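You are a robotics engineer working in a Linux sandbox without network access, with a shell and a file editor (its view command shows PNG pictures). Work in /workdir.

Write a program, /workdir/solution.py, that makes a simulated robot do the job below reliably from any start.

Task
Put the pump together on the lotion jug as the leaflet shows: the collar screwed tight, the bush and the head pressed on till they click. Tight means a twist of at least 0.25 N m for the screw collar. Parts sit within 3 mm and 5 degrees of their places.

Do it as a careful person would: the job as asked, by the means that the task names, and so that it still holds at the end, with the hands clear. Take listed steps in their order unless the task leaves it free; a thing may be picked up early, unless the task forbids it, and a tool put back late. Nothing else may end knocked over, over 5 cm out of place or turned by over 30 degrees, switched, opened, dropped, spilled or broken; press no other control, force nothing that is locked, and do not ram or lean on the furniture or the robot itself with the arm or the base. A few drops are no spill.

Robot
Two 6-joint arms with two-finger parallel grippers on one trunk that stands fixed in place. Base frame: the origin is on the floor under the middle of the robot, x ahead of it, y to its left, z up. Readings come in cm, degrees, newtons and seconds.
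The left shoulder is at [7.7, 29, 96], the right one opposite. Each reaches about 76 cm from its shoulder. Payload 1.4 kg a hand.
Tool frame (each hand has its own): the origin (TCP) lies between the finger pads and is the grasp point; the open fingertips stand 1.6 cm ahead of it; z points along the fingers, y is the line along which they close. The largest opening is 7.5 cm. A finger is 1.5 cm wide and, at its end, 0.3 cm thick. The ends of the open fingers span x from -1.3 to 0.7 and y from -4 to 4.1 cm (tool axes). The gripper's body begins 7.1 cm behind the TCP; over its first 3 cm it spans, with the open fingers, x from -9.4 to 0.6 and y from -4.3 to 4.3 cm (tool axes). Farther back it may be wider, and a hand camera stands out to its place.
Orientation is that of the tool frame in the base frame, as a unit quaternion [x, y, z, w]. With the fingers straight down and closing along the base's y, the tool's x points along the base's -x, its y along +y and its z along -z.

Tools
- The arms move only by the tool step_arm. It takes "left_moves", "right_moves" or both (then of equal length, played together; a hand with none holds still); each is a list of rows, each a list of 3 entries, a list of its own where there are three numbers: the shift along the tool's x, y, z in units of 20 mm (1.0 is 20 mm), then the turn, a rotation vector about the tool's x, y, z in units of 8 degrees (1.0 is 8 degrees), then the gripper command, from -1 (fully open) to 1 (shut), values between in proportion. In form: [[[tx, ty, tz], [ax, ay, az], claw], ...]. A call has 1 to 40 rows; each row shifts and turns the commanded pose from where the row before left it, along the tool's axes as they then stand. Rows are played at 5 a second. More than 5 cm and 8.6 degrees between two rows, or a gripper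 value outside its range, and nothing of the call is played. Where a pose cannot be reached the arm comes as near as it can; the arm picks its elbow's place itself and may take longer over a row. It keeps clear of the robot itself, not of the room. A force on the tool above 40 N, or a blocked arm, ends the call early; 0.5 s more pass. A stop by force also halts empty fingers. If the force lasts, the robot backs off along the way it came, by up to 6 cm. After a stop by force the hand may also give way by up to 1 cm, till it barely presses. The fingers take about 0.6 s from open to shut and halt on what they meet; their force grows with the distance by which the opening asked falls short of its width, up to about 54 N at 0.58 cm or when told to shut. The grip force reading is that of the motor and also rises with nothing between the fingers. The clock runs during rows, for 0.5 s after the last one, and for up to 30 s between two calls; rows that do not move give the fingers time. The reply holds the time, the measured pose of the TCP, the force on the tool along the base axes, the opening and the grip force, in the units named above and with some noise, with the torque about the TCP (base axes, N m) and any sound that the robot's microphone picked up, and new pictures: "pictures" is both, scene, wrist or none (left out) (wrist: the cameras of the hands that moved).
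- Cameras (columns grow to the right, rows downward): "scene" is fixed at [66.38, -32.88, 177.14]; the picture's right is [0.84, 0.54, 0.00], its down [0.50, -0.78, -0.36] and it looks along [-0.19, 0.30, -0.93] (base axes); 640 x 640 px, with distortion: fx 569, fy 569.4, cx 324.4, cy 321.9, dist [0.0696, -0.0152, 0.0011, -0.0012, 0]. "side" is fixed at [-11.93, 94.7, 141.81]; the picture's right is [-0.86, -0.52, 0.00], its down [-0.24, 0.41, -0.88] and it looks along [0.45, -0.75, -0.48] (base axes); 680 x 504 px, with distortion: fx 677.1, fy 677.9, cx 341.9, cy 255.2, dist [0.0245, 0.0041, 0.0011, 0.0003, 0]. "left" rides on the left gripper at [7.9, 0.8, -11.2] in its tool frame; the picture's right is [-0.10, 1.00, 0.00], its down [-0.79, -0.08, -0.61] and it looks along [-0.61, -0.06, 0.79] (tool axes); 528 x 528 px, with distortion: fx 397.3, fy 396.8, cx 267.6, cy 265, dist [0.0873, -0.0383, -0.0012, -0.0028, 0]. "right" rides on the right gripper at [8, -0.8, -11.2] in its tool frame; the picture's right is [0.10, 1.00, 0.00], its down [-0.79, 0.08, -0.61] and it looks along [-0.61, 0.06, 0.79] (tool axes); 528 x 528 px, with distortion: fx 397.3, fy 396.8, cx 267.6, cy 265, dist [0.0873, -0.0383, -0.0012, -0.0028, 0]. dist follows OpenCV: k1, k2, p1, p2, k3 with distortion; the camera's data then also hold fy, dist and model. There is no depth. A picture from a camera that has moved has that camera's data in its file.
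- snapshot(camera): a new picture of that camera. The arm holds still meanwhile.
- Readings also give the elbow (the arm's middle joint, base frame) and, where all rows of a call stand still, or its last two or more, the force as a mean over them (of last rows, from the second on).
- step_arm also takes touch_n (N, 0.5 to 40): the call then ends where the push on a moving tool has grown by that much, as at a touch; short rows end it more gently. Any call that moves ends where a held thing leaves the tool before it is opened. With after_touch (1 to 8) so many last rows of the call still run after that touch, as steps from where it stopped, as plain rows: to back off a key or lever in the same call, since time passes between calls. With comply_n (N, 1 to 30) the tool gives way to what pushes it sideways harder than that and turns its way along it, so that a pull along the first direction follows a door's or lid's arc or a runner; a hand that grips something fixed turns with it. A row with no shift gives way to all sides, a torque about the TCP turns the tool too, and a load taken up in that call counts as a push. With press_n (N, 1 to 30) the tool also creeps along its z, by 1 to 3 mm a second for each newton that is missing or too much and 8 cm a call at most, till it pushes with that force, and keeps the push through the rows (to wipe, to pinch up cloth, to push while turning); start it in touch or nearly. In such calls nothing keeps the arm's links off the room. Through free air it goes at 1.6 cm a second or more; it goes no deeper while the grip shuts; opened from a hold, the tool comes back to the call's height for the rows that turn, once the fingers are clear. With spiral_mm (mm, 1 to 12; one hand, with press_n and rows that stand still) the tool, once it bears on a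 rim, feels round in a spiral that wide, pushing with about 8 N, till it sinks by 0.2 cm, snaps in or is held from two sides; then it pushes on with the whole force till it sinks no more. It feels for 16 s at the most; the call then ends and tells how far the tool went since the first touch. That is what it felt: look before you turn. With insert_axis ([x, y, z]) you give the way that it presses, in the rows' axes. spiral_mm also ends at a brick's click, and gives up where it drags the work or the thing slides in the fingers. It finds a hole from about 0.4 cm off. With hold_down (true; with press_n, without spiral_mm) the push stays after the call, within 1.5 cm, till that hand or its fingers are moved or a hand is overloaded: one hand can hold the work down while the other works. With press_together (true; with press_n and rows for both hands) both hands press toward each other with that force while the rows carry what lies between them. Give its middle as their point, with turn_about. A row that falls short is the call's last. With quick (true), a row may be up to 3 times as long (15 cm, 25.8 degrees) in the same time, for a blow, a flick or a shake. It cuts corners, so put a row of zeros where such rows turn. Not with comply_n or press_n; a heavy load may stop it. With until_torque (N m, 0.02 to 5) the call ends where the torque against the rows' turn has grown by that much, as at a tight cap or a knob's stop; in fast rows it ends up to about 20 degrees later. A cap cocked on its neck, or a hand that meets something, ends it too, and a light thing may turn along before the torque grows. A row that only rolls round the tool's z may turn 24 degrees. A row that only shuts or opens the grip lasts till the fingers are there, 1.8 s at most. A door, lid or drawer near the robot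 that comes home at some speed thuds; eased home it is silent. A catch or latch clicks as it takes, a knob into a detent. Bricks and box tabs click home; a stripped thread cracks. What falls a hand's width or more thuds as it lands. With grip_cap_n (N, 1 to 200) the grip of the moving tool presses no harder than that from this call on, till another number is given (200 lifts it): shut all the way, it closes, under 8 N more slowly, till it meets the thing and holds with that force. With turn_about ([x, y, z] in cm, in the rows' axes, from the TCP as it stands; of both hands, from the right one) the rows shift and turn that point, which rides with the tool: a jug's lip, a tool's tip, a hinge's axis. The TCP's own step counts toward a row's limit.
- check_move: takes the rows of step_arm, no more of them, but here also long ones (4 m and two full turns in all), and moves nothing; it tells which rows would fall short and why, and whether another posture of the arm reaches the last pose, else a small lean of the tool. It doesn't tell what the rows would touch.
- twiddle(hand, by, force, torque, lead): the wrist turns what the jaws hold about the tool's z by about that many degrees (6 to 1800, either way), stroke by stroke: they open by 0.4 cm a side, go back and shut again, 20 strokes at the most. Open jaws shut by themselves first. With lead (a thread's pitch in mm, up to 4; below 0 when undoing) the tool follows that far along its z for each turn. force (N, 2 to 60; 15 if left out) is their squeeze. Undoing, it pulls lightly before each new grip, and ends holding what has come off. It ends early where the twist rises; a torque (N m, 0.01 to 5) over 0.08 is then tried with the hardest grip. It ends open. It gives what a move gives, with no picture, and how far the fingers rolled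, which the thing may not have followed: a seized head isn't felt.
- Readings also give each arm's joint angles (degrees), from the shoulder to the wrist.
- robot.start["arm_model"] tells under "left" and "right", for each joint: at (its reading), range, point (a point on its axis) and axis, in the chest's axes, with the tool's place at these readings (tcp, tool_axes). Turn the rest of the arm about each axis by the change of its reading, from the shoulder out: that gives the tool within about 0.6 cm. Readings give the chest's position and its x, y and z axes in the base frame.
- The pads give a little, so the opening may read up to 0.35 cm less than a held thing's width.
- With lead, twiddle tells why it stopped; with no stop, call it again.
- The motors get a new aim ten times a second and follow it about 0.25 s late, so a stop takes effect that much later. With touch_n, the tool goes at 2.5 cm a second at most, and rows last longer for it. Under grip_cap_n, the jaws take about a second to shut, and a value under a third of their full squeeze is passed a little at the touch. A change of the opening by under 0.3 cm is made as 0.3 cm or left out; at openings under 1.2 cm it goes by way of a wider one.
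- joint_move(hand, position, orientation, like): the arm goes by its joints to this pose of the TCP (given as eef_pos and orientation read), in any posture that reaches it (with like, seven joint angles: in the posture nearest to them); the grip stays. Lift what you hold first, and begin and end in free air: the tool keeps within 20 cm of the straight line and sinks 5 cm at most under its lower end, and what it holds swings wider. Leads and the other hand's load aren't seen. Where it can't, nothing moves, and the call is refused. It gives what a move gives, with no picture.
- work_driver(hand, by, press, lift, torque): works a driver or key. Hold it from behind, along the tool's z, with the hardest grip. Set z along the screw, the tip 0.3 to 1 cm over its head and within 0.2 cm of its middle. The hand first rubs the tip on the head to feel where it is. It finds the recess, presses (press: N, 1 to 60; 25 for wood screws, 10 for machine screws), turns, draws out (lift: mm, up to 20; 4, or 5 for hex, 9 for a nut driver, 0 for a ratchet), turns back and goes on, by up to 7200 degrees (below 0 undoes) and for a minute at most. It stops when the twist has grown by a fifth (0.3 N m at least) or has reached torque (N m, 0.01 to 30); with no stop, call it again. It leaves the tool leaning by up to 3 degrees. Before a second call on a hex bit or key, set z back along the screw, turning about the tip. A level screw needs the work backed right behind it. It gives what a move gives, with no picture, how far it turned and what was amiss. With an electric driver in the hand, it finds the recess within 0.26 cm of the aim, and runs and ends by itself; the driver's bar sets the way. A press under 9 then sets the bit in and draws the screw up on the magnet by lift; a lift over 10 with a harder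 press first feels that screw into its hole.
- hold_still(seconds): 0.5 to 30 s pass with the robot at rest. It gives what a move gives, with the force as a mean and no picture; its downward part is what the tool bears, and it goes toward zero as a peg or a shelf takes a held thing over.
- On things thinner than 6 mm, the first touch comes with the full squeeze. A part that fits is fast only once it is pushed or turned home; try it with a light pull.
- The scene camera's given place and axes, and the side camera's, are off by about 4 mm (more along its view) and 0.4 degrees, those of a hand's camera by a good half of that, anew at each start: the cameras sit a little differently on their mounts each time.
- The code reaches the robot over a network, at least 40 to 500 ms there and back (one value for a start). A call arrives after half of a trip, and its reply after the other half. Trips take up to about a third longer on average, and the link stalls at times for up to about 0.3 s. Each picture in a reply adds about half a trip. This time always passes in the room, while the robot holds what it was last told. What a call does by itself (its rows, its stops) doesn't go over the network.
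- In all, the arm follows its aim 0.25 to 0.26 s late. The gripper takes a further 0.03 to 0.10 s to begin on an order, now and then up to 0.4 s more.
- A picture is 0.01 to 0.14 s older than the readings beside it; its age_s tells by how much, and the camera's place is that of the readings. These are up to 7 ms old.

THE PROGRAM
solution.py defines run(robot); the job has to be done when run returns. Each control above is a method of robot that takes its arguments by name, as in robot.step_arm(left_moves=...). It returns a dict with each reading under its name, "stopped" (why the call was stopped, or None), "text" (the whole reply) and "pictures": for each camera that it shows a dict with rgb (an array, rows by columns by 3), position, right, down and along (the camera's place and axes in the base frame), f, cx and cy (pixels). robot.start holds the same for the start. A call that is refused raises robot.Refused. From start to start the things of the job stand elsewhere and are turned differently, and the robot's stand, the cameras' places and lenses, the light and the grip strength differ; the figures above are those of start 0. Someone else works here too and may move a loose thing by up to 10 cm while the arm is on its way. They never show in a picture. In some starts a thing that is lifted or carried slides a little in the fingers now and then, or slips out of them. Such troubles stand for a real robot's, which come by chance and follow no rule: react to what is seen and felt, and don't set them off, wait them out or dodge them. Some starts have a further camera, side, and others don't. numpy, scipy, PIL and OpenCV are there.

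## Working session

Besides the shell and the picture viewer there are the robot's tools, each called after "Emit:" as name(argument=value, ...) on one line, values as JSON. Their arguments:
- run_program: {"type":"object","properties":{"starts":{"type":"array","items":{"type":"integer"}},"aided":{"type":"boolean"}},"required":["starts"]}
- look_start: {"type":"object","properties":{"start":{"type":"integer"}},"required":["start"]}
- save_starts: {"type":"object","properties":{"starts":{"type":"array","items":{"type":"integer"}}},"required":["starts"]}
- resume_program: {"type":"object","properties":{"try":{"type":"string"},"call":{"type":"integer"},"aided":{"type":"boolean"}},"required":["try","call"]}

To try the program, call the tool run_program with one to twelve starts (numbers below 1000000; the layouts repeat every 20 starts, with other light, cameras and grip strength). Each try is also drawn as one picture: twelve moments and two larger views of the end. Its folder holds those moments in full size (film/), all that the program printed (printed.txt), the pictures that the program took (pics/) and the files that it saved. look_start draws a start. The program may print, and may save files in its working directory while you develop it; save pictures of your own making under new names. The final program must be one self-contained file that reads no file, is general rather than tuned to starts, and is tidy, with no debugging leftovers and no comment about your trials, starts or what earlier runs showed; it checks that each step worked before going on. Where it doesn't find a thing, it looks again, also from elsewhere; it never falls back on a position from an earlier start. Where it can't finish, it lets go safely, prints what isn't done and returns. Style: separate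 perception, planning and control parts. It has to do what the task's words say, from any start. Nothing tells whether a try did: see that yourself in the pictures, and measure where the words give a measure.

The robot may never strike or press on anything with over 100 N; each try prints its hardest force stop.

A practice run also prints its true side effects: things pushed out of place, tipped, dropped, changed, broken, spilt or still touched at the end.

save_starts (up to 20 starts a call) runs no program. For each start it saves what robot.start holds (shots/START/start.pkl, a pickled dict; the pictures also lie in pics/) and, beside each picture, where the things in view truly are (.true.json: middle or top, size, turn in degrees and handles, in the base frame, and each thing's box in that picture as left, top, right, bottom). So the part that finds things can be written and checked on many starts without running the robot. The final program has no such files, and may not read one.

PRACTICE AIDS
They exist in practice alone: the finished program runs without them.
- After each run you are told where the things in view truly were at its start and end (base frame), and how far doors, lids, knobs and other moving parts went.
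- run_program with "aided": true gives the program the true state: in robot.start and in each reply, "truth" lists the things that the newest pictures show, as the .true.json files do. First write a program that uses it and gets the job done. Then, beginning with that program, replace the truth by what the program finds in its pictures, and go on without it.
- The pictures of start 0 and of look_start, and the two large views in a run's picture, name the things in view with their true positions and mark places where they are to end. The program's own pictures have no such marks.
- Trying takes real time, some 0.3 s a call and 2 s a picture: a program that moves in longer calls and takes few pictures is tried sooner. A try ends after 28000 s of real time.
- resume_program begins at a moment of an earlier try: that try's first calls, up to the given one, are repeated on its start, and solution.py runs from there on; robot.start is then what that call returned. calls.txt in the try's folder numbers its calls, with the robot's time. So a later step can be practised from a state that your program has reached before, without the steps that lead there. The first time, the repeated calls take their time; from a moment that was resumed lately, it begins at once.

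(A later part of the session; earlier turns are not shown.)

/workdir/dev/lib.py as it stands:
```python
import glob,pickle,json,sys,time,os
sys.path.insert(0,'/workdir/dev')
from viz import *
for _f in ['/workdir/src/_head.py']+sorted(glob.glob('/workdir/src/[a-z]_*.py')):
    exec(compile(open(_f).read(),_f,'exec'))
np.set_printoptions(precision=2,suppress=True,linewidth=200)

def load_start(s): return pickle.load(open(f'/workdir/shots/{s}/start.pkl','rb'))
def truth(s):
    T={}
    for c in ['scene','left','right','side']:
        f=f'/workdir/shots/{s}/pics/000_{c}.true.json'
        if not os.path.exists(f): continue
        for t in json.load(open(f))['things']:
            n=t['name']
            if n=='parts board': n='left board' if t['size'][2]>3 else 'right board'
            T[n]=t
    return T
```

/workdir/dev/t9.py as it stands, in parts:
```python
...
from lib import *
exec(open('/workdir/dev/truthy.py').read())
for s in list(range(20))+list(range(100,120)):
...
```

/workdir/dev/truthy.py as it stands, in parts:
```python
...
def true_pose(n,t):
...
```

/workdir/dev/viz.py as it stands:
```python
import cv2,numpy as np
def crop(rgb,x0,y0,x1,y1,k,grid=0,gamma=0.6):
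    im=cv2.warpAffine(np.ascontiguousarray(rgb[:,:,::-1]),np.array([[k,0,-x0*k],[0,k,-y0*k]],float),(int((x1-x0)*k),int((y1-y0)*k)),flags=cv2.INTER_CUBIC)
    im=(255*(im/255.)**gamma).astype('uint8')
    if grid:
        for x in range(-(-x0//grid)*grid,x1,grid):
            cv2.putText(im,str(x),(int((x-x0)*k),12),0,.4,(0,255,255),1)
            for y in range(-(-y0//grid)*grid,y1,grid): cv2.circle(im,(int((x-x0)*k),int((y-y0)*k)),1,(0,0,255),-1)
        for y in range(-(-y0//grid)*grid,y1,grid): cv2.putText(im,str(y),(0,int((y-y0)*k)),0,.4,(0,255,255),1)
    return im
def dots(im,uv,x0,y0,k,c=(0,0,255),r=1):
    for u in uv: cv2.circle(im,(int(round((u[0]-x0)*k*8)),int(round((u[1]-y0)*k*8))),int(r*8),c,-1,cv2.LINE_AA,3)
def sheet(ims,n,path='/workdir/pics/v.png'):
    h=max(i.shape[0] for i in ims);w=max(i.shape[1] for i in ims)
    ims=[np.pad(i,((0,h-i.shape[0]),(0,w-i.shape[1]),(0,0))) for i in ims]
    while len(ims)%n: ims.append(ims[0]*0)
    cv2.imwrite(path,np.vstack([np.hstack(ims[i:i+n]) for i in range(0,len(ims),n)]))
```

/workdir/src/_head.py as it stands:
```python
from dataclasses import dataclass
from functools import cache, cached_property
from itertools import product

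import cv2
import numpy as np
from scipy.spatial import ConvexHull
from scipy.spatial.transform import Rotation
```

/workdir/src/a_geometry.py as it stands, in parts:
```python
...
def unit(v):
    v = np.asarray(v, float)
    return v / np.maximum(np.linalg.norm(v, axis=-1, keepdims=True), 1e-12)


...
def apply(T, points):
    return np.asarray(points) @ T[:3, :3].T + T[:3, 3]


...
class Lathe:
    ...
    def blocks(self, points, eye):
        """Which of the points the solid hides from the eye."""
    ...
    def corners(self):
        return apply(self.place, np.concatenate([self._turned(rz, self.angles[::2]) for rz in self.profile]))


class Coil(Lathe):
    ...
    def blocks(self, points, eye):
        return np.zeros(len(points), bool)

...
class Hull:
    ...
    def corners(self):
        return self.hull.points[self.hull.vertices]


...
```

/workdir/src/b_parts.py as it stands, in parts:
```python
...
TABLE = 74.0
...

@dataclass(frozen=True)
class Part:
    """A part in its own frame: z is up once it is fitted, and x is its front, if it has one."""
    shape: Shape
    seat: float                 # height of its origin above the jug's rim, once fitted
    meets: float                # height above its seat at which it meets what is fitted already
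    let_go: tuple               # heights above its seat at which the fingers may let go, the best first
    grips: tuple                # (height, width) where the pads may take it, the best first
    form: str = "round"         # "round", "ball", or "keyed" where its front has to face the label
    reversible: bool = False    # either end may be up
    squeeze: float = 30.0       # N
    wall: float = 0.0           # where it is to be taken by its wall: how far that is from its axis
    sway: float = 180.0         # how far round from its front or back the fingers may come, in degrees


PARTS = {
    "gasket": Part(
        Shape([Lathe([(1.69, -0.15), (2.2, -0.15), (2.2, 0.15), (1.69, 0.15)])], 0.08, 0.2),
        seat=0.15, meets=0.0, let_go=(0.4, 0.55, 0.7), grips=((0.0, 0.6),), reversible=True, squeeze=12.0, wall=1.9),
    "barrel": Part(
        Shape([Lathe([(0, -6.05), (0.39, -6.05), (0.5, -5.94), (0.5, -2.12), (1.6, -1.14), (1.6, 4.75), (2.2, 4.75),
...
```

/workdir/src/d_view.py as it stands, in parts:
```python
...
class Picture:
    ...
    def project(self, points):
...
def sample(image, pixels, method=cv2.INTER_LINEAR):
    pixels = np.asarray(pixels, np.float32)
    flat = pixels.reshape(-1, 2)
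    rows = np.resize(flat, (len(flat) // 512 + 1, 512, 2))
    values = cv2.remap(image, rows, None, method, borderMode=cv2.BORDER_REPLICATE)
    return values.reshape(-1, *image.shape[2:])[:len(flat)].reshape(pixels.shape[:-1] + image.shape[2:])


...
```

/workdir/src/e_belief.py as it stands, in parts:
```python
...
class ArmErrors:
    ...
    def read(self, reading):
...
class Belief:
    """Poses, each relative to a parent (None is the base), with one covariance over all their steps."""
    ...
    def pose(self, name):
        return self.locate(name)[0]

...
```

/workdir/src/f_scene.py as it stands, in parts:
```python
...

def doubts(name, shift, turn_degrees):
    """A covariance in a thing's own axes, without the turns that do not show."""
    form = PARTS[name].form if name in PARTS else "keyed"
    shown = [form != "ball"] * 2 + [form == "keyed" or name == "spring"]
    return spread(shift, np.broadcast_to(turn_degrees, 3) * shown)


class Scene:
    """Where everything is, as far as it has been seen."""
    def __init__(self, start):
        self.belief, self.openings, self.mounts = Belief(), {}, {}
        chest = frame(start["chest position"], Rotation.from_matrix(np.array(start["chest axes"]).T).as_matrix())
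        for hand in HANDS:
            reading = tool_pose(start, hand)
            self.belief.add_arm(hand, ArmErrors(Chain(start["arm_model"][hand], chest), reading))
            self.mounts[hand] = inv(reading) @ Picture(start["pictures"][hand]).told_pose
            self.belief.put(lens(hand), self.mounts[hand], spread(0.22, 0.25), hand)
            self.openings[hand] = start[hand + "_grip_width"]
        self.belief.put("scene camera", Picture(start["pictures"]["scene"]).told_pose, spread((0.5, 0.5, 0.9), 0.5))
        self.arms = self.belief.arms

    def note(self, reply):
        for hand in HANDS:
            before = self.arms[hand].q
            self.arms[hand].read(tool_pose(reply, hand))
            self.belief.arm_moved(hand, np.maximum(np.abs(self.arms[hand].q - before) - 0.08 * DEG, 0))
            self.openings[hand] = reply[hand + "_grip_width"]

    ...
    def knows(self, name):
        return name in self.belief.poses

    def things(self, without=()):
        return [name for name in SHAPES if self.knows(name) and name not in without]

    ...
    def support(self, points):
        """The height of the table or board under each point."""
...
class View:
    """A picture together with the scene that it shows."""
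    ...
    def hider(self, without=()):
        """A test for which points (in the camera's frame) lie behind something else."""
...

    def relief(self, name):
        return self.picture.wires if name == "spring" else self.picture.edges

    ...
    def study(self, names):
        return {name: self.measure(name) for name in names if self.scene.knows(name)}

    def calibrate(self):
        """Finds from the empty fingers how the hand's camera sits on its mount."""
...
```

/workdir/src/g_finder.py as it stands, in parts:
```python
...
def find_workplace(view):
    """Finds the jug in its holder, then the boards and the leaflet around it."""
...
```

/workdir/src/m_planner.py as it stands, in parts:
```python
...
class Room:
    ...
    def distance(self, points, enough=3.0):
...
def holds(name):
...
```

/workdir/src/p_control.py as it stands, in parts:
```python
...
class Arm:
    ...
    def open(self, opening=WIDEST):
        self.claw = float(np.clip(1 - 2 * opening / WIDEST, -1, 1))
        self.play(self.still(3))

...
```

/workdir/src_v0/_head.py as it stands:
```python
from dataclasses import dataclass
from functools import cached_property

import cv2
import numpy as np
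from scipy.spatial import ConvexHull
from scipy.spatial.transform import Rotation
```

```bash
cd /workdir; for d in runs/019_start*; do echo $d $(grep -c Traceback $d/log.txt) $(grep -E "calibrate|True|False" $d/log.txt | tr '\n' ' ' | cut -c1-120); done; cat runs/019_start205/log.txt | cut -c1-200
cat > dev/t10.py <<'E'
exec(open('/workdir/dev/lib.py').read())
s=sys.argv[1]
st,L,T=pickle.load(open(f'/workdir/runs/019_start{s}/survey.pkl','rb'))
ims=[cv2.resize(np.ascontiguousarray(d['rgb'][:,:,::-1]),(400,400),interpolation=cv2.INTER_AREA) for h,d,r in L[2:]]
sheet(ims,3)
for n,t in T.items(): print(n,t['centre'],t['tilt'],t['yaw'])
E
python dev/t10.py 205
```

```text
runs/019_start201 0 [3] calibrate left True [4] calibrate right True [5] True
runs/019_start202 0 [3] calibrate left True [4] calibrate right True [5] True
runs/019_start203 0 [3] calibrate left True [4] calibrate right True [5] True
runs/019_start205 0 [3] calibrate left True [4] calibrate right True [5] True
runs/019_start208 0 [3] calibrate left True [4] calibrate right True [5] True
runs/019_start210 0 [3] calibrate left True [4] calibrate right True [5] True
runs/019_start211 0 [3] calibrate left True [4] calibrate right True [5] True
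runs/019_start212 0 [3] calibrate left True [4] calibrate right True [5] True
runs/019_start215 0 [3] calibrate left True [4] calibrate right True [5] True
runs/019_start216 0 [3] calibrate left True [4] calibrate right True [5] True
runs/019_start217 0 [3] calibrate left True [4] calibrate right True [5] True
runs/019_start218 0 [3] calibrate left True [4] calibrate right True [5] True
[3] calibrate left True
[4] calibrate right True
[5] True
[7]   look left holder 0.84/4/150, left board? 0.87/0/9, right board 0.93/7/320, leaflet 0.86/4/124, jug 0.77/5/320
[9]   look left holder 0.82/1/40, left board 0.90/3/320, leaflet 0.85/5/132
[11]   look left left board 0.77/4/320, leaflet? 0.68/1/12
[13]   look left left board 0.76/1/320
[16]   look right holder 0.80/2/176, left board 0.73/3/320, leaflet 0.81/2/116, jug 0.76/5/320
[18]   look right holder 0.72/2/60, right board 0.75/1/247, leaflet 0.86/2/150
[20]   look right holder 0.68/0/108, right board 0.65/4/320, leaflet? 0.81/0/19
[22]   look right right board 0.64/3/320
gasket [34.0, 29.9, 75.7] 0 -96.0
barrel [57.2, 43.8, 75.8] 85 76.0
steel ball [37.2, 40.6, 75.5] 0 71.0
spring [50.5, 19.8, 75.2] 90 173.0
piston [39.6, 33.7, 78.3] 0 -108.0
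blue ball [37.9, -17.2, 75.4] 0 -177.0
clip [45.3, -21.7, 75.8] 0 95.0
bush [28.6, -20.5, 75.5] 68 81.0
collar [55.5, -34.2, 75.7] 12 176.0
head [55.6, -22.5, 75.4] 0 -87.0
jug [42.5, 7.0, 80.9] 0 -90.0
left board [41.7, 36.1, 76.1] 0 -96.0
holder [42.5, 7.0, 75.5] 0 -90.0
right board [43.0, -22.2, 75.0] 0 -92.0
leaflet [74.7, 6.2, 87.3] 0 -85.0
```

View /workdir/pics/v.png

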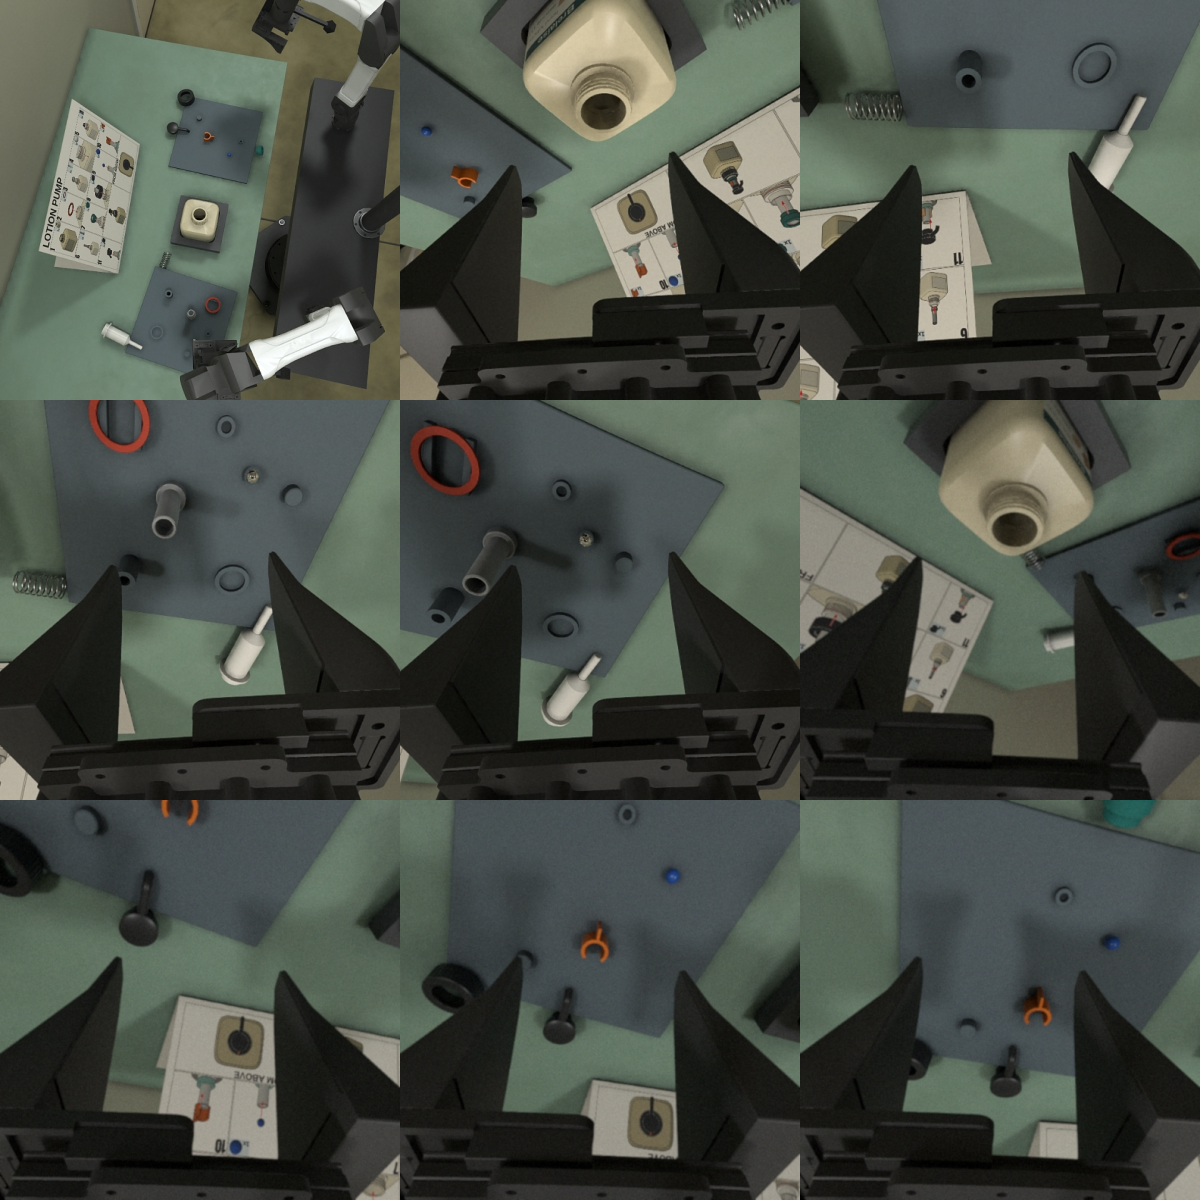

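```bash
cd /workdir; cat > dev/replay.py <<'E'
exec(open('/workdir/dev/lib.py').read());exec(open('/workdir/dev/truthy.py').read())
STARTS=[201,202,203,205,208,210,211,212,215,216,217,218]
def replay(s):
    """yields (scene, view, truth) for each survey picture after the workplace is found"""
    st,L,T=pickle.load(open(f'/workdir/runs/019_start{s}/survey.pkl','rb'))
    sc=Scene(st)
    for i,(h,d,r) in enumerate(L):
        sc.note(r);v=View(sc,h,d)
        if i<2: v.calibrate();continue
        if i==2: find_workplace(v)
        else: v.study(list(FURNITURE))
        yield i,sc,v,T
E
cat > dev/t11.py <<'E'
exec(open('/workdir/dev/replay.py').read())
out=[]
for s in STARTS[int(sys.argv[1])::2]:
    for i,sc,v,T in replay(s):
        if i==2:
            for n,t in T.items():
                if n in PARTS:
                    C=doubts(n,(.25,.25,.05),(.01,.01,1 if n!='spring' else 100)) if not t['tilt'] else doubts(n,.3,5 if n!='spring' else (5,5,100))
                    sc.belief.put(n,true_pose(n,t),C)
        r=v.study(list(PARTS)) if i>2 else {n:True for n in PARTS}
        back=inv(v.pose);soft=cv2.GaussianBlur(v.picture.rgb.astype('f4'),(0,0),.8)
        def colours(P,N,n):
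            p=apply(back,P);nn=N@back[:3,:3].T
            ok=(p[:,2]>3)&v.picture.holds(v.picture.project(p))&(np.sum(unit(-p)*nn,1)>.35)
            p=p[ok]
            if len(p)<5: return np.zeros((0,3))
            ok=~v.hider([n])(p)
            if n in SHAPES and n!='spring':
                b=inv(back@sc.pose(n));ok&=~SHAPES[n].blocks(apply(b,p),b[:3,3])
            return sample(soft,v.picture.project(p[ok])) if ok.any() else np.zeros((0,3))
        x0=min(sc.pose(h+' board')[0,3] for h in HANDS)
        G=np.array(list(product(np.arange(x0-10,80,1.5),np.arange(-50,50,1.5),[74.01])))
        rec={'table':colours(G,np.tile(UP,(len(G),1)),None)}
        for n in sc.things():
            if n in FURNITURE or r.get(n):
                sk=SHAPES[n].skin;P=sc.pose(n);rec[n]=colours(apply(P,sk[:,0]),sk[:,1]@P[:3,:3].T,n)
        out.append((s,i,v.source,rec,{n:sc.pose(n) for n in PARTS if sc.knows(n)}))
pickle.dump(out,open(f'/workdir/dev/colours{sys.argv[1]}.pkl','wb'))
E
export OMP_NUM_THREADS=1; time (python dev/t11.py 0 & python dev/t11.py 1; wait)
cat > dev/t12.py <<'E'
exec(open('/workdir/dev/lib.py').read())
out=sum([pickle.load(open(f'/workdir/dev/colours{k}.pkl','rb')) for k in (0,1)],[])
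for s in (201,202,203,205,208,210,211,212):
  for src in ('scene','left','right'):
    print(s,src,' | '.join(' '.join(str(np.median(rec[n],0).round().astype(int)) for n in ('table','left board','right board') if len(rec.get(n,[]))>100) for s_,i,h,rec,_ in out if s_==s and h==src)[:150])
E
python dev/t12.py
```

```text
201 scene [150 172 143] [113 122 121] [109 118 118]
201 left [102 120  98] [74 82 82] | [114 133 109] [64 70 67] | [119 138 113] [78 85 83] | [114 132 107] [69 75 73]
201 right [125 148 121] [85 95 93] | [115 137 112] [76 86 85] | [117 139 114] [85 97 96] | [87 98 98]
202 scene [ 91 109  97] [63 70 75] [60 68 71]
202 left [ 92 108  93] [49 55 56] | [83 98 84] [57 64 67] | [ 93 110  95] [65 72 75] | [55 61 63]
202 right [ 91 111  99] [55 62 66] | [ 85 102  91] [73 83 90] | [ 94 112 100] [73 83 90] | [102 121 108] [73 83 89]
203 scene [ 96 113  99] [69 77 81] [80 88 92]
203 left [119 136 117] [90 97 99] | [104 120 102] [75 81 83] | [106 123 105] [75 82 84] | [122 141 121] [84 90 93]
203 right [ 90 103  87] [52 56 57] | [103 118  98] [84 90 93] | [100 113  95] [79 84 86] | [117 132 113] [77 83 84]
205 scene [110 133 114] [81 92 94] [77 88 90]
205 left [116 135 113] [74 81 81] | [101 118  99] [80 88 89] | [107 126 107] [77 85 86] | [67 74 75]
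205 right [ 90 108  92] [56 63 65] | [ 90 107  92] [70 79 81] | [ 91 108  93] [68 77 79] | [ 88 103  88] [71 80 82]
208 scene [107 122 104] [78 84 85] [81 87 89]
208 left [110 131 114] [84 94 98] | [101 120 104] [66 75 78] | [110 131 113] [74 83 86] | [ 98 116 101] [62 69 72]
208 right [103 121 106] [65 72 75] | [111 130 115] [81 90 95] | [103 121 106] [76 84 89] | [78 86 91]
210 scene [114 127 104] [85 89 87] [81 86 83]
210 left [ 99 112  91] [66 70 68] | [ 91 103  83] [63 67 64] | [101 114  92] [69 73 71] | [117 131 106] [75 80 77]
210 right [107 117  94] [70 73 70] | [ 92 102  81] [72 75 73] | [102 113  90] [75 78 76] | [65 68 65]
211 scene [108 128 119] [ 81  90 100] [ 82  91 101]
211 left [ 90 110 101] [67 77 86] | [ 88 108 100] [59 68 76] | [ 88 107  98] [64 74 82] | [ 95 116 107] [63 73 79]
211 right [ 96 115 102] [64 72 76] | [ 91 109  97] [61 69 74] | [ 94 113  99] [68 78 83] | [60 68 73]
212 scene [136 161 137] [107 121 120] [ 97 111 111]
212 left [135 166 142] [ 93 108 111] | [141 171 147] [ 90 105 106] | [146 176 151] [ 96 110 112] | [156 187 162] [ 96 111 112]
212 right [125 151 130] [ 90 104 106] | [108 132 113] [79 90 92] | [113 138 119] [ 83  96 100] | [81 95 98]
real	0m28.848s
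user	0m53.738s
sys	0m0.693s
```

```bash
cd /workdir; cat > dev/t12.py <<'E'
exec(open('/workdir/dev/lib.py').read())
out=sum([pickle.load(open(f'/workdir/dev/colours{k}.pkl','rb')) for k in (0,1)],[])
from collections import defaultdict
D=defaultdict(list)
for s,i,h,rec,_ in out:
    if len(rec['table'])<100: continue
    ref=np.median(rec['table'],0)
    for n,c in rec.items():
        if len(c)>5:
            l=np.log((c/ref+.06))
            f=np.column_stack([l[:,0]-l[:,1],l[:,2]-l[:,1],l.mean(1)])
            D[n,h=='scene'].append(f[np.random.permutation(len(f))[:150]])
for k in sorted(D):
    f=np.vstack(D[k]);p=np.percentile(f,[10,50,90],axis=0).T
    print('%-22s'%str(k),len(D[k]),'rg',p[0],'bg',p[1],'lum',p[2])
E
python dev/t12.py
```

```text
('barrel', False)      33 rg [0.12 0.17 0.18] bg [0.03 0.08 0.1 ] lum [-0.56  0.26  0.57]
('barrel', True)       12 rg [0.04 0.15 0.17] bg [0.02 0.08 0.11] lum [-0.2   0.38  0.55]
('blue ball', False)   19 rg [-0.41 -0.25 -0.11] bg [0.47 0.63 0.73] lum [-1.02 -0.51 -0.2 ]
('blue ball', True)    12 rg [-0.16  0.01  0.05] bg [0.16 0.24 0.52] lum [-0.59 -0.29 -0.14]
('bush', False)        20 rg [-0.74 -0.52 -0.27] bg [-0.03  0.06  0.09] lum [-1.63 -0.61 -0.21]
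('bush', True)         12 rg [-0.56 -0.22  0.02] bg [0.01 0.08 0.15] lum [-0.88 -0.36 -0.09]
('clip', False)        27 rg [0.55 0.74 0.85] bg [-0.97 -0.56 -0.21] lum [-1.26 -0.69 -0.07]
('clip', True)         12 rg [0.06 0.49 0.75] bg [-0.59 -0.14  0.13] lum [-0.83 -0.42 -0.02]
('collar', False)      27 rg [-0.04  0.09  0.15] bg [-0.    0.08  0.14] lum [-2.05 -1.17 -0.59]
('collar', True)       11 rg [0.02 0.08 0.13] bg [0.02 0.1  0.15] lum [-1.24 -0.73 -0.27]
('gasket', False)      31 rg [0.83 0.95 1.03] bg [-0.14 -0.09 -0.02] lum [-0.98 -0.45 -0.28]
('gasket', True)       12 rg [0.1  0.53 0.73] bg [0.01 0.08 0.15] lum [-0.55 -0.31 -0.21]
('head', False)        32 rg [-0.02  0.12  0.15] bg [0.02 0.09 0.14] lum [-1.71 -0.91 -0.57]
('head', True)         12 rg [0.03 0.11 0.15] bg [0.03 0.11 0.15] lum [-0.87 -0.56 -0.23]
('holder', False)      53 rg [0.02 0.13 0.16] bg [-0.02  0.1   0.13] lum [-1.37 -0.69 -0.31]
('holder', True)       12 rg [0.09 0.13 0.16] bg [0.01 0.1  0.12] lum [-0.71 -0.41 -0.24]
('jug', False)         30 rg [0.19 0.22 0.24] bg [-0.12 -0.06 -0.01] lum [-0.58  0.21  0.49]
('jug', True)          12 rg [0.18 0.2  0.22] bg [-0.08 -0.04 -0.01] lum [0.   0.4  0.49]
('leaflet', False)     48 rg [0.17 0.18 0.21] bg [-0.08  0.06  0.08] lum [-0.18  0.38  0.46]
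('leaflet', True)      12 rg [0.16 0.18 0.2 ] bg [-0.03  0.06  0.07] lum [-0.04  0.36  0.43]
('left board', False)  46 rg [0.03 0.05 0.07] bg [0.13 0.16 0.18] lum [-0.7  -0.31 -0.15]
('left board', True)   12 rg [0.03 0.05 0.06] bg [0.13 0.16 0.17] lum [-0.48 -0.21 -0.15]
('piston', False)      22 rg [0.08 0.12 0.15] bg [0.05 0.11 0.14] lum [-0.93 -0.43  0.14]
('piston', True)       12 rg [0.03 0.1  0.14] bg [0.03 0.12 0.15] lum [-0.52 -0.19  0.09]
('right board', False) 43 rg [0.03 0.05 0.06] bg [0.14 0.17 0.18] lum [-0.52 -0.21 -0.11]
('right board', True)  12 rg [0.03 0.05 0.06] bg [0.13 0.16 0.17] lum [-0.48 -0.2  -0.1 ]
('spring', False)      26 rg [0.03 0.1  0.15] bg [-0.    0.07  0.14] lum [-0.72 -0.34  0.  ]
('spring', True)       12 rg [0.01 0.09 0.14] bg [0.01 0.07 0.13] lum [-0.53 -0.22  0.04]
('steel ball', False)  27 rg [0.02 0.1  0.18] bg [-0.    0.04  0.16] lum [-0.68 -0.29  0.05]
('steel ball', True)   12 rg [0.03 0.06 0.13] bg [0.01 0.1  0.16] lum [-0.49 -0.27 -0.09]
('table', False)       85 rg [-0.01  0.    0.02] bg [-0.01  0.    0.01] lum [-0.2   0.06  0.13]
('table', True)        12 rg [-0.01  0.    0.01] bg [-0.01  0.    0.01] lum [-0.11  0.06  0.13]
```

```bash
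cd /workdir; cat > dev/t13.py <<'E'
exec(open('/workdir/dev/lib.py').read())
out=sum([pickle.load(open(f'/workdir/dev/colours{k}.pkl','rb')) for k in (0,1)],[])
from collections import defaultdict
D=defaultdict(list);R=[]
for s,i,h,rec,_ in out:
    if len(rec['table'])<100: continue
    ref=np.median(rec['table'],0)/[.86,1,.91]
    for n,c in rec.items():
        if 'board' in n and len(c)>100: R.append(np.median(c,0)/ref)
        if len(c)>5 and h!='scene':
            l=np.log((c/ref+.06))
            f=np.column_stack([l[:,0]-l[:,1],l[:,2]-l[:,1],l.mean(1)])
            D[n].append(f[np.random.permutation(len(f))[:150]])
print(np.median(R,0),np.std(R,0))
for k in sorted(D):
    f=np.vstack(D[k]);p=np.percentile(f,[10,50,90],axis=0).T
    print('%-12s'%str(k),len(D[k]),'rg',p[0],'bg',p[1],'lum',p[2])
for n in ('barrel','piston','bush','collar','clip','head'):
    sh=SHAPES[n];g=np.random.default_rng(0).uniform(sh.corners.min(0),sh.corners.max(0),(200000,3));com=g[sh.distance(g)<0].mean(0)
    N=np.unique(ConvexHull(sh.corners).equations[:,:3].round(3),axis=0);h=((sh.corners-com)@N.T).max(0)
    loc=[i for i in range(len(N)) if h[i]<=h[N@N[i]>np.cos(12*DEG)].min()+1e-6]
    keep=[]
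    for i in sorted(loc,key=lambda i:h[i]):
        key=(lambda v:np.array([np.hypot(*v[:2]),0,v[2]])) if PARTS[n].form=='round' else (lambda v:v)
        if all(key(N[i])@k<np.cos(15*DEG) for k,_ in keep): keep.append((key(N[i]),h[i]))
    print(n,com,[(k.round(2).tolist(),round(x,2)) for k,x in keep])
E
python dev/t13.py
```

```text
[0.61 0.68 0.73] [0.05 0.06 0.07]
barrel       33 rg [-0.02  0.02  0.04] bg [-0.06 -0.01  0.01] lum [-0.63  0.19  0.49]
blue ball    19 rg [-0.53 -0.38 -0.24] bg [0.39 0.55 0.64] lum [-1.08 -0.59 -0.28]
bush         20 rg [-0.85 -0.64 -0.39] bg [-0.1  -0.02  0.01] lum [-1.7  -0.7  -0.28]
clip         27 rg [0.42 0.6  0.71] bg [-1.03 -0.65 -0.28] lum [-1.33 -0.76 -0.14]
collar       27 rg [-0.13 -0.03  0.02] bg [-0.07  0.01  0.06] lum [-2.1  -1.24 -0.66]
gasket       31 rg [0.69 0.81 0.88] bg [-0.22 -0.16 -0.1 ] lum [-1.05 -0.53 -0.36]
head         32 rg [-0.12 -0.01  0.02] bg [-0.06  0.01  0.06] lum [-1.76 -0.98 -0.63]
holder       53 rg [-0.09 -0.    0.02] bg [-0.09  0.01  0.05] lum [-1.43 -0.76 -0.39]
jug          30 rg [0.05 0.07 0.1 ] bg [-0.21 -0.15 -0.1 ] lum [-0.67  0.14  0.41]
leaflet      48 rg [0.02 0.04 0.07] bg [-0.17 -0.03 -0.01] lum [-0.25  0.3   0.38]
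left board   46 rg [-0.1  -0.09 -0.07] bg [0.05 0.08 0.09] lum [-0.76 -0.38 -0.23]
piston       22 rg [-0.05 -0.01  0.01] bg [-0.03  0.02  0.05] lum [-1.01 -0.5   0.05]
right board  43 rg [-0.1  -0.09 -0.07] bg [0.06 0.08 0.1 ] lum [-0.6  -0.29 -0.18]
spring       26 rg [-0.1  -0.03  0.01] bg [-0.09 -0.01  0.05] lum [-0.78 -0.41 -0.07]
steel ball   27 rg [-0.11 -0.03  0.04] bg [-0.09 -0.04  0.08] lum [-0.75 -0.36 -0.03]
table        85 rg [-0.15 -0.14 -0.12] bg [-0.1  -0.09 -0.07] lum [-0.27 -0.02  0.05]
barrel [-0.01 -0.    1.39] [([0.99, 0.0, -0.1], np.float64(1.83)), ([0.86, 0.0, 0.51], np.float64(3.74)), ([0.0, 0.0, 1.0], np.float64(4.66)), ([0.71, 0.0, -0.7], np.float64(5.51)), ([0.0, 0.0, -1.0], np.float64(7.44))]
piston [-0.   -0.   -0.88] [([1.0, 0.0, 0.07], np.float64(1.18)), ([0.71, 0.0, -0.7], np.float64(2.62)), ([0.0, 0.0, -1.0], np.float64(2.62)), ([0.0, 0.0, 1.0], np.float64(4.38))]
bush [ 0.   -0.    0.15] [([0.0, 0.0, 1.0], np.float64(0.75)), ([0.0, 0.0, -1.0], np.float64(1.05)), ([0.93, 0.0, -0.36], np.float64(1.55)), ([1.0, 0.0, 0.0], np.float64(1.57)), ([0.71, 0.0, 0.7], np.float64(1.59)), ([0.71, 0.0, -0.7], np.float64(1.6))]
collar [ 0.   -0.01  0.11] [([0.0, 0.0, 1.0], np.float64(1.04)), ([0.0, 0.0, -1.0], np.float64(1.26)), ([0.71, 0.0, 0.7], np.float64(2.54)), ([1.0, 0.0, -0.0], np.float64(2.67))]
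clip [-0.55 -0.   -0.  ] [([0.0, 0.0, -1.0], np.float64(0.98)), ([-0.0, -0.0, 1.0], np.float64(0.98)), ([-0.49, -0.87, -0.0], np.float64(1.0)), ([-0.49, 0.87, -0.0], np.float64(1.01)), ([1.0, 0.0, 0.0], np.float64(1.44)), ([-1.0, 0.0, 0.0], np.float64(1.82))]
head [ 0.43 -0.    0.48] [([0.07, -0.01, 1.0], np.float64(0.94)), ([0.23, -0.91, -0.35], np.float64(1.72)), ([0.23, 0.91, -0.35], np.float64(1.73)), ([0.29, -0.7, 0.66], np.float64(1.75)), ([0.29, 0.7, 0.66], np.float64(1.75)), ([0.28, -0.96, 0.0], np.float64(1.75)), ([0.28, 0.96, 0.0], np.float64(1.76)), ([-0.12, -0.93, -0.34], np.float64(1.86)), ([-0.12, 0.93, -0.34], np.float64(1.87)), ([-0.0, -0.0, -1.0], np.float64(1.88)), ([-0.13, -0.99, 0.0], np.float64(1.92)), ([-0.13, 0.99, -0.0], np.float64(1.92)), ([-0.38, -0.92, -0.0], np.float64(2.03)), ([-0.38, 0.92, -0.0], np.float64(2.03)), ([-0.57, -0.74, -0.34], np.float64(2.05)), ([-0.57, 0.74, -0.34], np.float64(2.06)), ([0.26, -0.64, -0.72], np.float64(2.1)), ([0.26, 0.64, -0.72], np.float64(2.1)), ([-0.87, -0.36, -0.34], np.float64(2.18)), ([-0.87, 0.36, -0.34], np.float64(2.19)), ([-0.79, -0.61, -0.0], np.float64(2.2)), ([-0.79, 0.61, 0.0], np.float64(2.21)), ([-0.99, -0.13, -0.0], np.float64(2.29)), ([-0.99, 0.13, -0.0], np.float64(2.29)), ([0.5, -0.79, 0.35], np.float64(2.54)), ([0.5, 0.79, 0.35], np.float64(2.54)), ([0.57, 0.0, -0.82], np.float64(3.35)), ([0.76, -0.38, 0.53], np.float64(3.64)), ([0.76, 0.38, 0.53], np.float64(3.64))]
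```

```bash
cd /workdir; python - <<'E'
import re
p='src/b_parts.py';s=open(p).read()
s=s.replace('''@dataclass(frozen=True)
class Part:''','''# Ranges of tint: the logarithms of red over green, of blue over green, and of brightness.
PAINTS = {
    "red": ((0.3, 1.3), (-0.28, 0.05), (-1.6, 0.3)),
    "orange": ((0.2, 1.0), (-1.5, -0.3), (-1.8, 0.4)),
    "blue": ((-0.9, -0.08), (0.22, 1.1), (-1.5, 0.2)),
    "teal": ((-1.3, -0.3), (-0.16, 0.12), (-2.0, 0.2)),
    "white": ((-0.03, 0.08), (-0.09, 0.04), (-0.5, 1.0)),
    "grey": ((-0.035, 0.06), (-0.06, 0.04), (-1.1, 0.25)),
    "steel": ((-0.045, 0.1), (-0.12, 0.03), (-1.2, 0.8)),
    "black": ((-0.05, 0.08), (-0.07, 0.05), (-3.0, -0.65)),
}
TABLE_COLOUR, BOARD_COLOUR = np.array([0.86, 1.0, 0.91]), np.array([0.61, 0.68, 0.73])
UPRIGHT, UPSIDE_DOWN, LYING = (0, 0, -1), (0, 0, 1), (1, 0, 0)


@dataclass(frozen=True)
class Part:''')
s=s.replace('''    shape: Shape
    seat: float ''','''    shape: Shape
    paint: str
    rests: tuple                # the directions that can point down while it lies loose
    seat: float ''')
def add(name_next,paint,rests):
    global s
    assert s.count('        seat=%s,'%name_next)==1,name_next
    s=s.replace('        seat=%s,'%name_next,'        paint="%s", rests=%s,\n        seat=%s,'%(paint,rests,name_next))
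add('0.15','red','(UPRIGHT,)')
add('-4.45','white','((1, 0, -0.1), UPRIGHT, UPSIDE_DOWN)')
add('-5.4','steel','(UPRIGHT,)')
add('-3.2','steel','(UPRIGHT, LYING)')
add('2.5','grey','(UPRIGHT, (1, 0, 0.07), UPSIDE_DOWN)')
add('1.67','teal','(UPRIGHT, UPSIDE_DOWN, (1, 0, -0.39), LYING)')
add('-0.25','black','(UPRIGHT, UPSIDE_DOWN, LYING)')
add('5.2','blue','(UPRIGHT,)')
add('3.55','orange','(UPRIGHT, (-0.49, 0.87, 0), (1, 0, 0))')
add('6.12','black','(UPRIGHT, (0.07, 0, 1), (0.23, 0.91, -0.35), (0.23, -0.91, -0.35), (0.29, 0.85, 0.4), (0.29, -0.85, 0.4))')
open(p,'w').write(s)

p='src/f_scene.py';s=open(p).read()
s=s.replace('''        self.belief, self.openings, self.mounts = Belief(), {}, {}
''','''        self.belief, self.openings, self.mounts, self.whites = Belief(), {}, {}, {}
''')
s=s.replace('''    def relief(self, name):''','''    def sees(self, points, without=()):
        """The pixels of points in the base frame, and which of them are in plain view."""
        points = apply(inv(self.pose), points)
        pixels = self.picture.project(points)
        seen = (points[..., 2] > 3) & self.picture.holds(pixels)
        if seen.any():
            seen[seen] = ~self.hider(without)(points[seen])
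        return pixels, seen

    @cached_property
    def tints(self):
        """The picture's colours against white, which is told from the table and the boards."""
        soft = cv2.GaussianBlur(self.picture.rgb.astype(np.float32), (0, 0), 1.0)
        ground = table_grid((32, 80), (-50, 50), 2.0).reshape(-1, 3)
        ground[:, 2] = self.scene.support(ground)
        pixels, seen = self.sees(ground)
        if seen.sum() > 60 or self.source not in self.scene.whites:
            colours = np.where(ground[seen, 2:] > TABLE, BOARD_COLOUR, TABLE_COLOUR)
            whites = sample(soft, pixels[seen]) / colours if seen.any() else soft.reshape(-1, 3) + 1
            self.scene.whites[self.source] = np.median(whites / whites[:, 1:2], 0) * np.percentile(whites[:, 1], 65)
        red, green, blue = cv2.split(np.log(soft / self.scene.whites[self.source].astype(np.float32) + 0.06))
        return np.dstack([red - green, blue - green, (red + green + blue) / 3])

    def likeness(self, name, pixels):
        """How well the colours at these pixels suit a part, from 0 to 1."""
        tints = sample(self.tints, pixels)
        low, high = np.array(PAINTS[PARTS[name].paint]).T
        softness = np.array([0.022, 0.022, 0.12]) * (1 + np.maximum(-0.7 - tints[..., 2:], 0) * [2.5, 2.5, 0])
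        return np.exp(-0.5 * np.sum(((tints - np.clip(tints, low, high)) / softness) ** 2, -1))

    def relief(self, name):''')
s=s.replace('''def doubts(name''','''def table_grid(xs, ys, spacing, height=0.0):
    return np.stack(np.meshgrid(np.arange(*xs, spacing), np.arange(*ys, spacing), TABLE + height, indexing="ij"), -1)[:, :, 0]


def doubts(name''')
open(p,'w').write(s)
E
cat > dev/t14.py <<'E'
exec(open('/workdir/dev/replay.py').read())
s=int(sys.argv[1]);want=list(map(int,sys.argv[2:]));ims=[]
for i,sc,v,T in replay(s):
    if i in want:
        px=np.stack(np.meshgrid(*[np.arange(n) for n in v.picture.size]),-1)
        row=[v.picture.rgb[:,:,::-1]]
        row.append((np.dstack([v.likeness(n,px) for n in ('blue ball','bush','gasket')])*255+v.likeness('clip',px)[...,None]*[0,160,255]).clip(0,255).astype('u1'))
        row.append((np.dstack([v.likeness(n,px) for n in ('collar','spring','barrel')])*255).astype('u1'))
        ims+=[cv2.resize(np.ascontiguousarray(x),(400,400),interpolation=cv2.INTER_AREA) for x in row]
sheet(ims,3)
E
OMP_NUM_THREADS=1 python dev/t14.py 205 2 5 9
```

```text
(no output)
```

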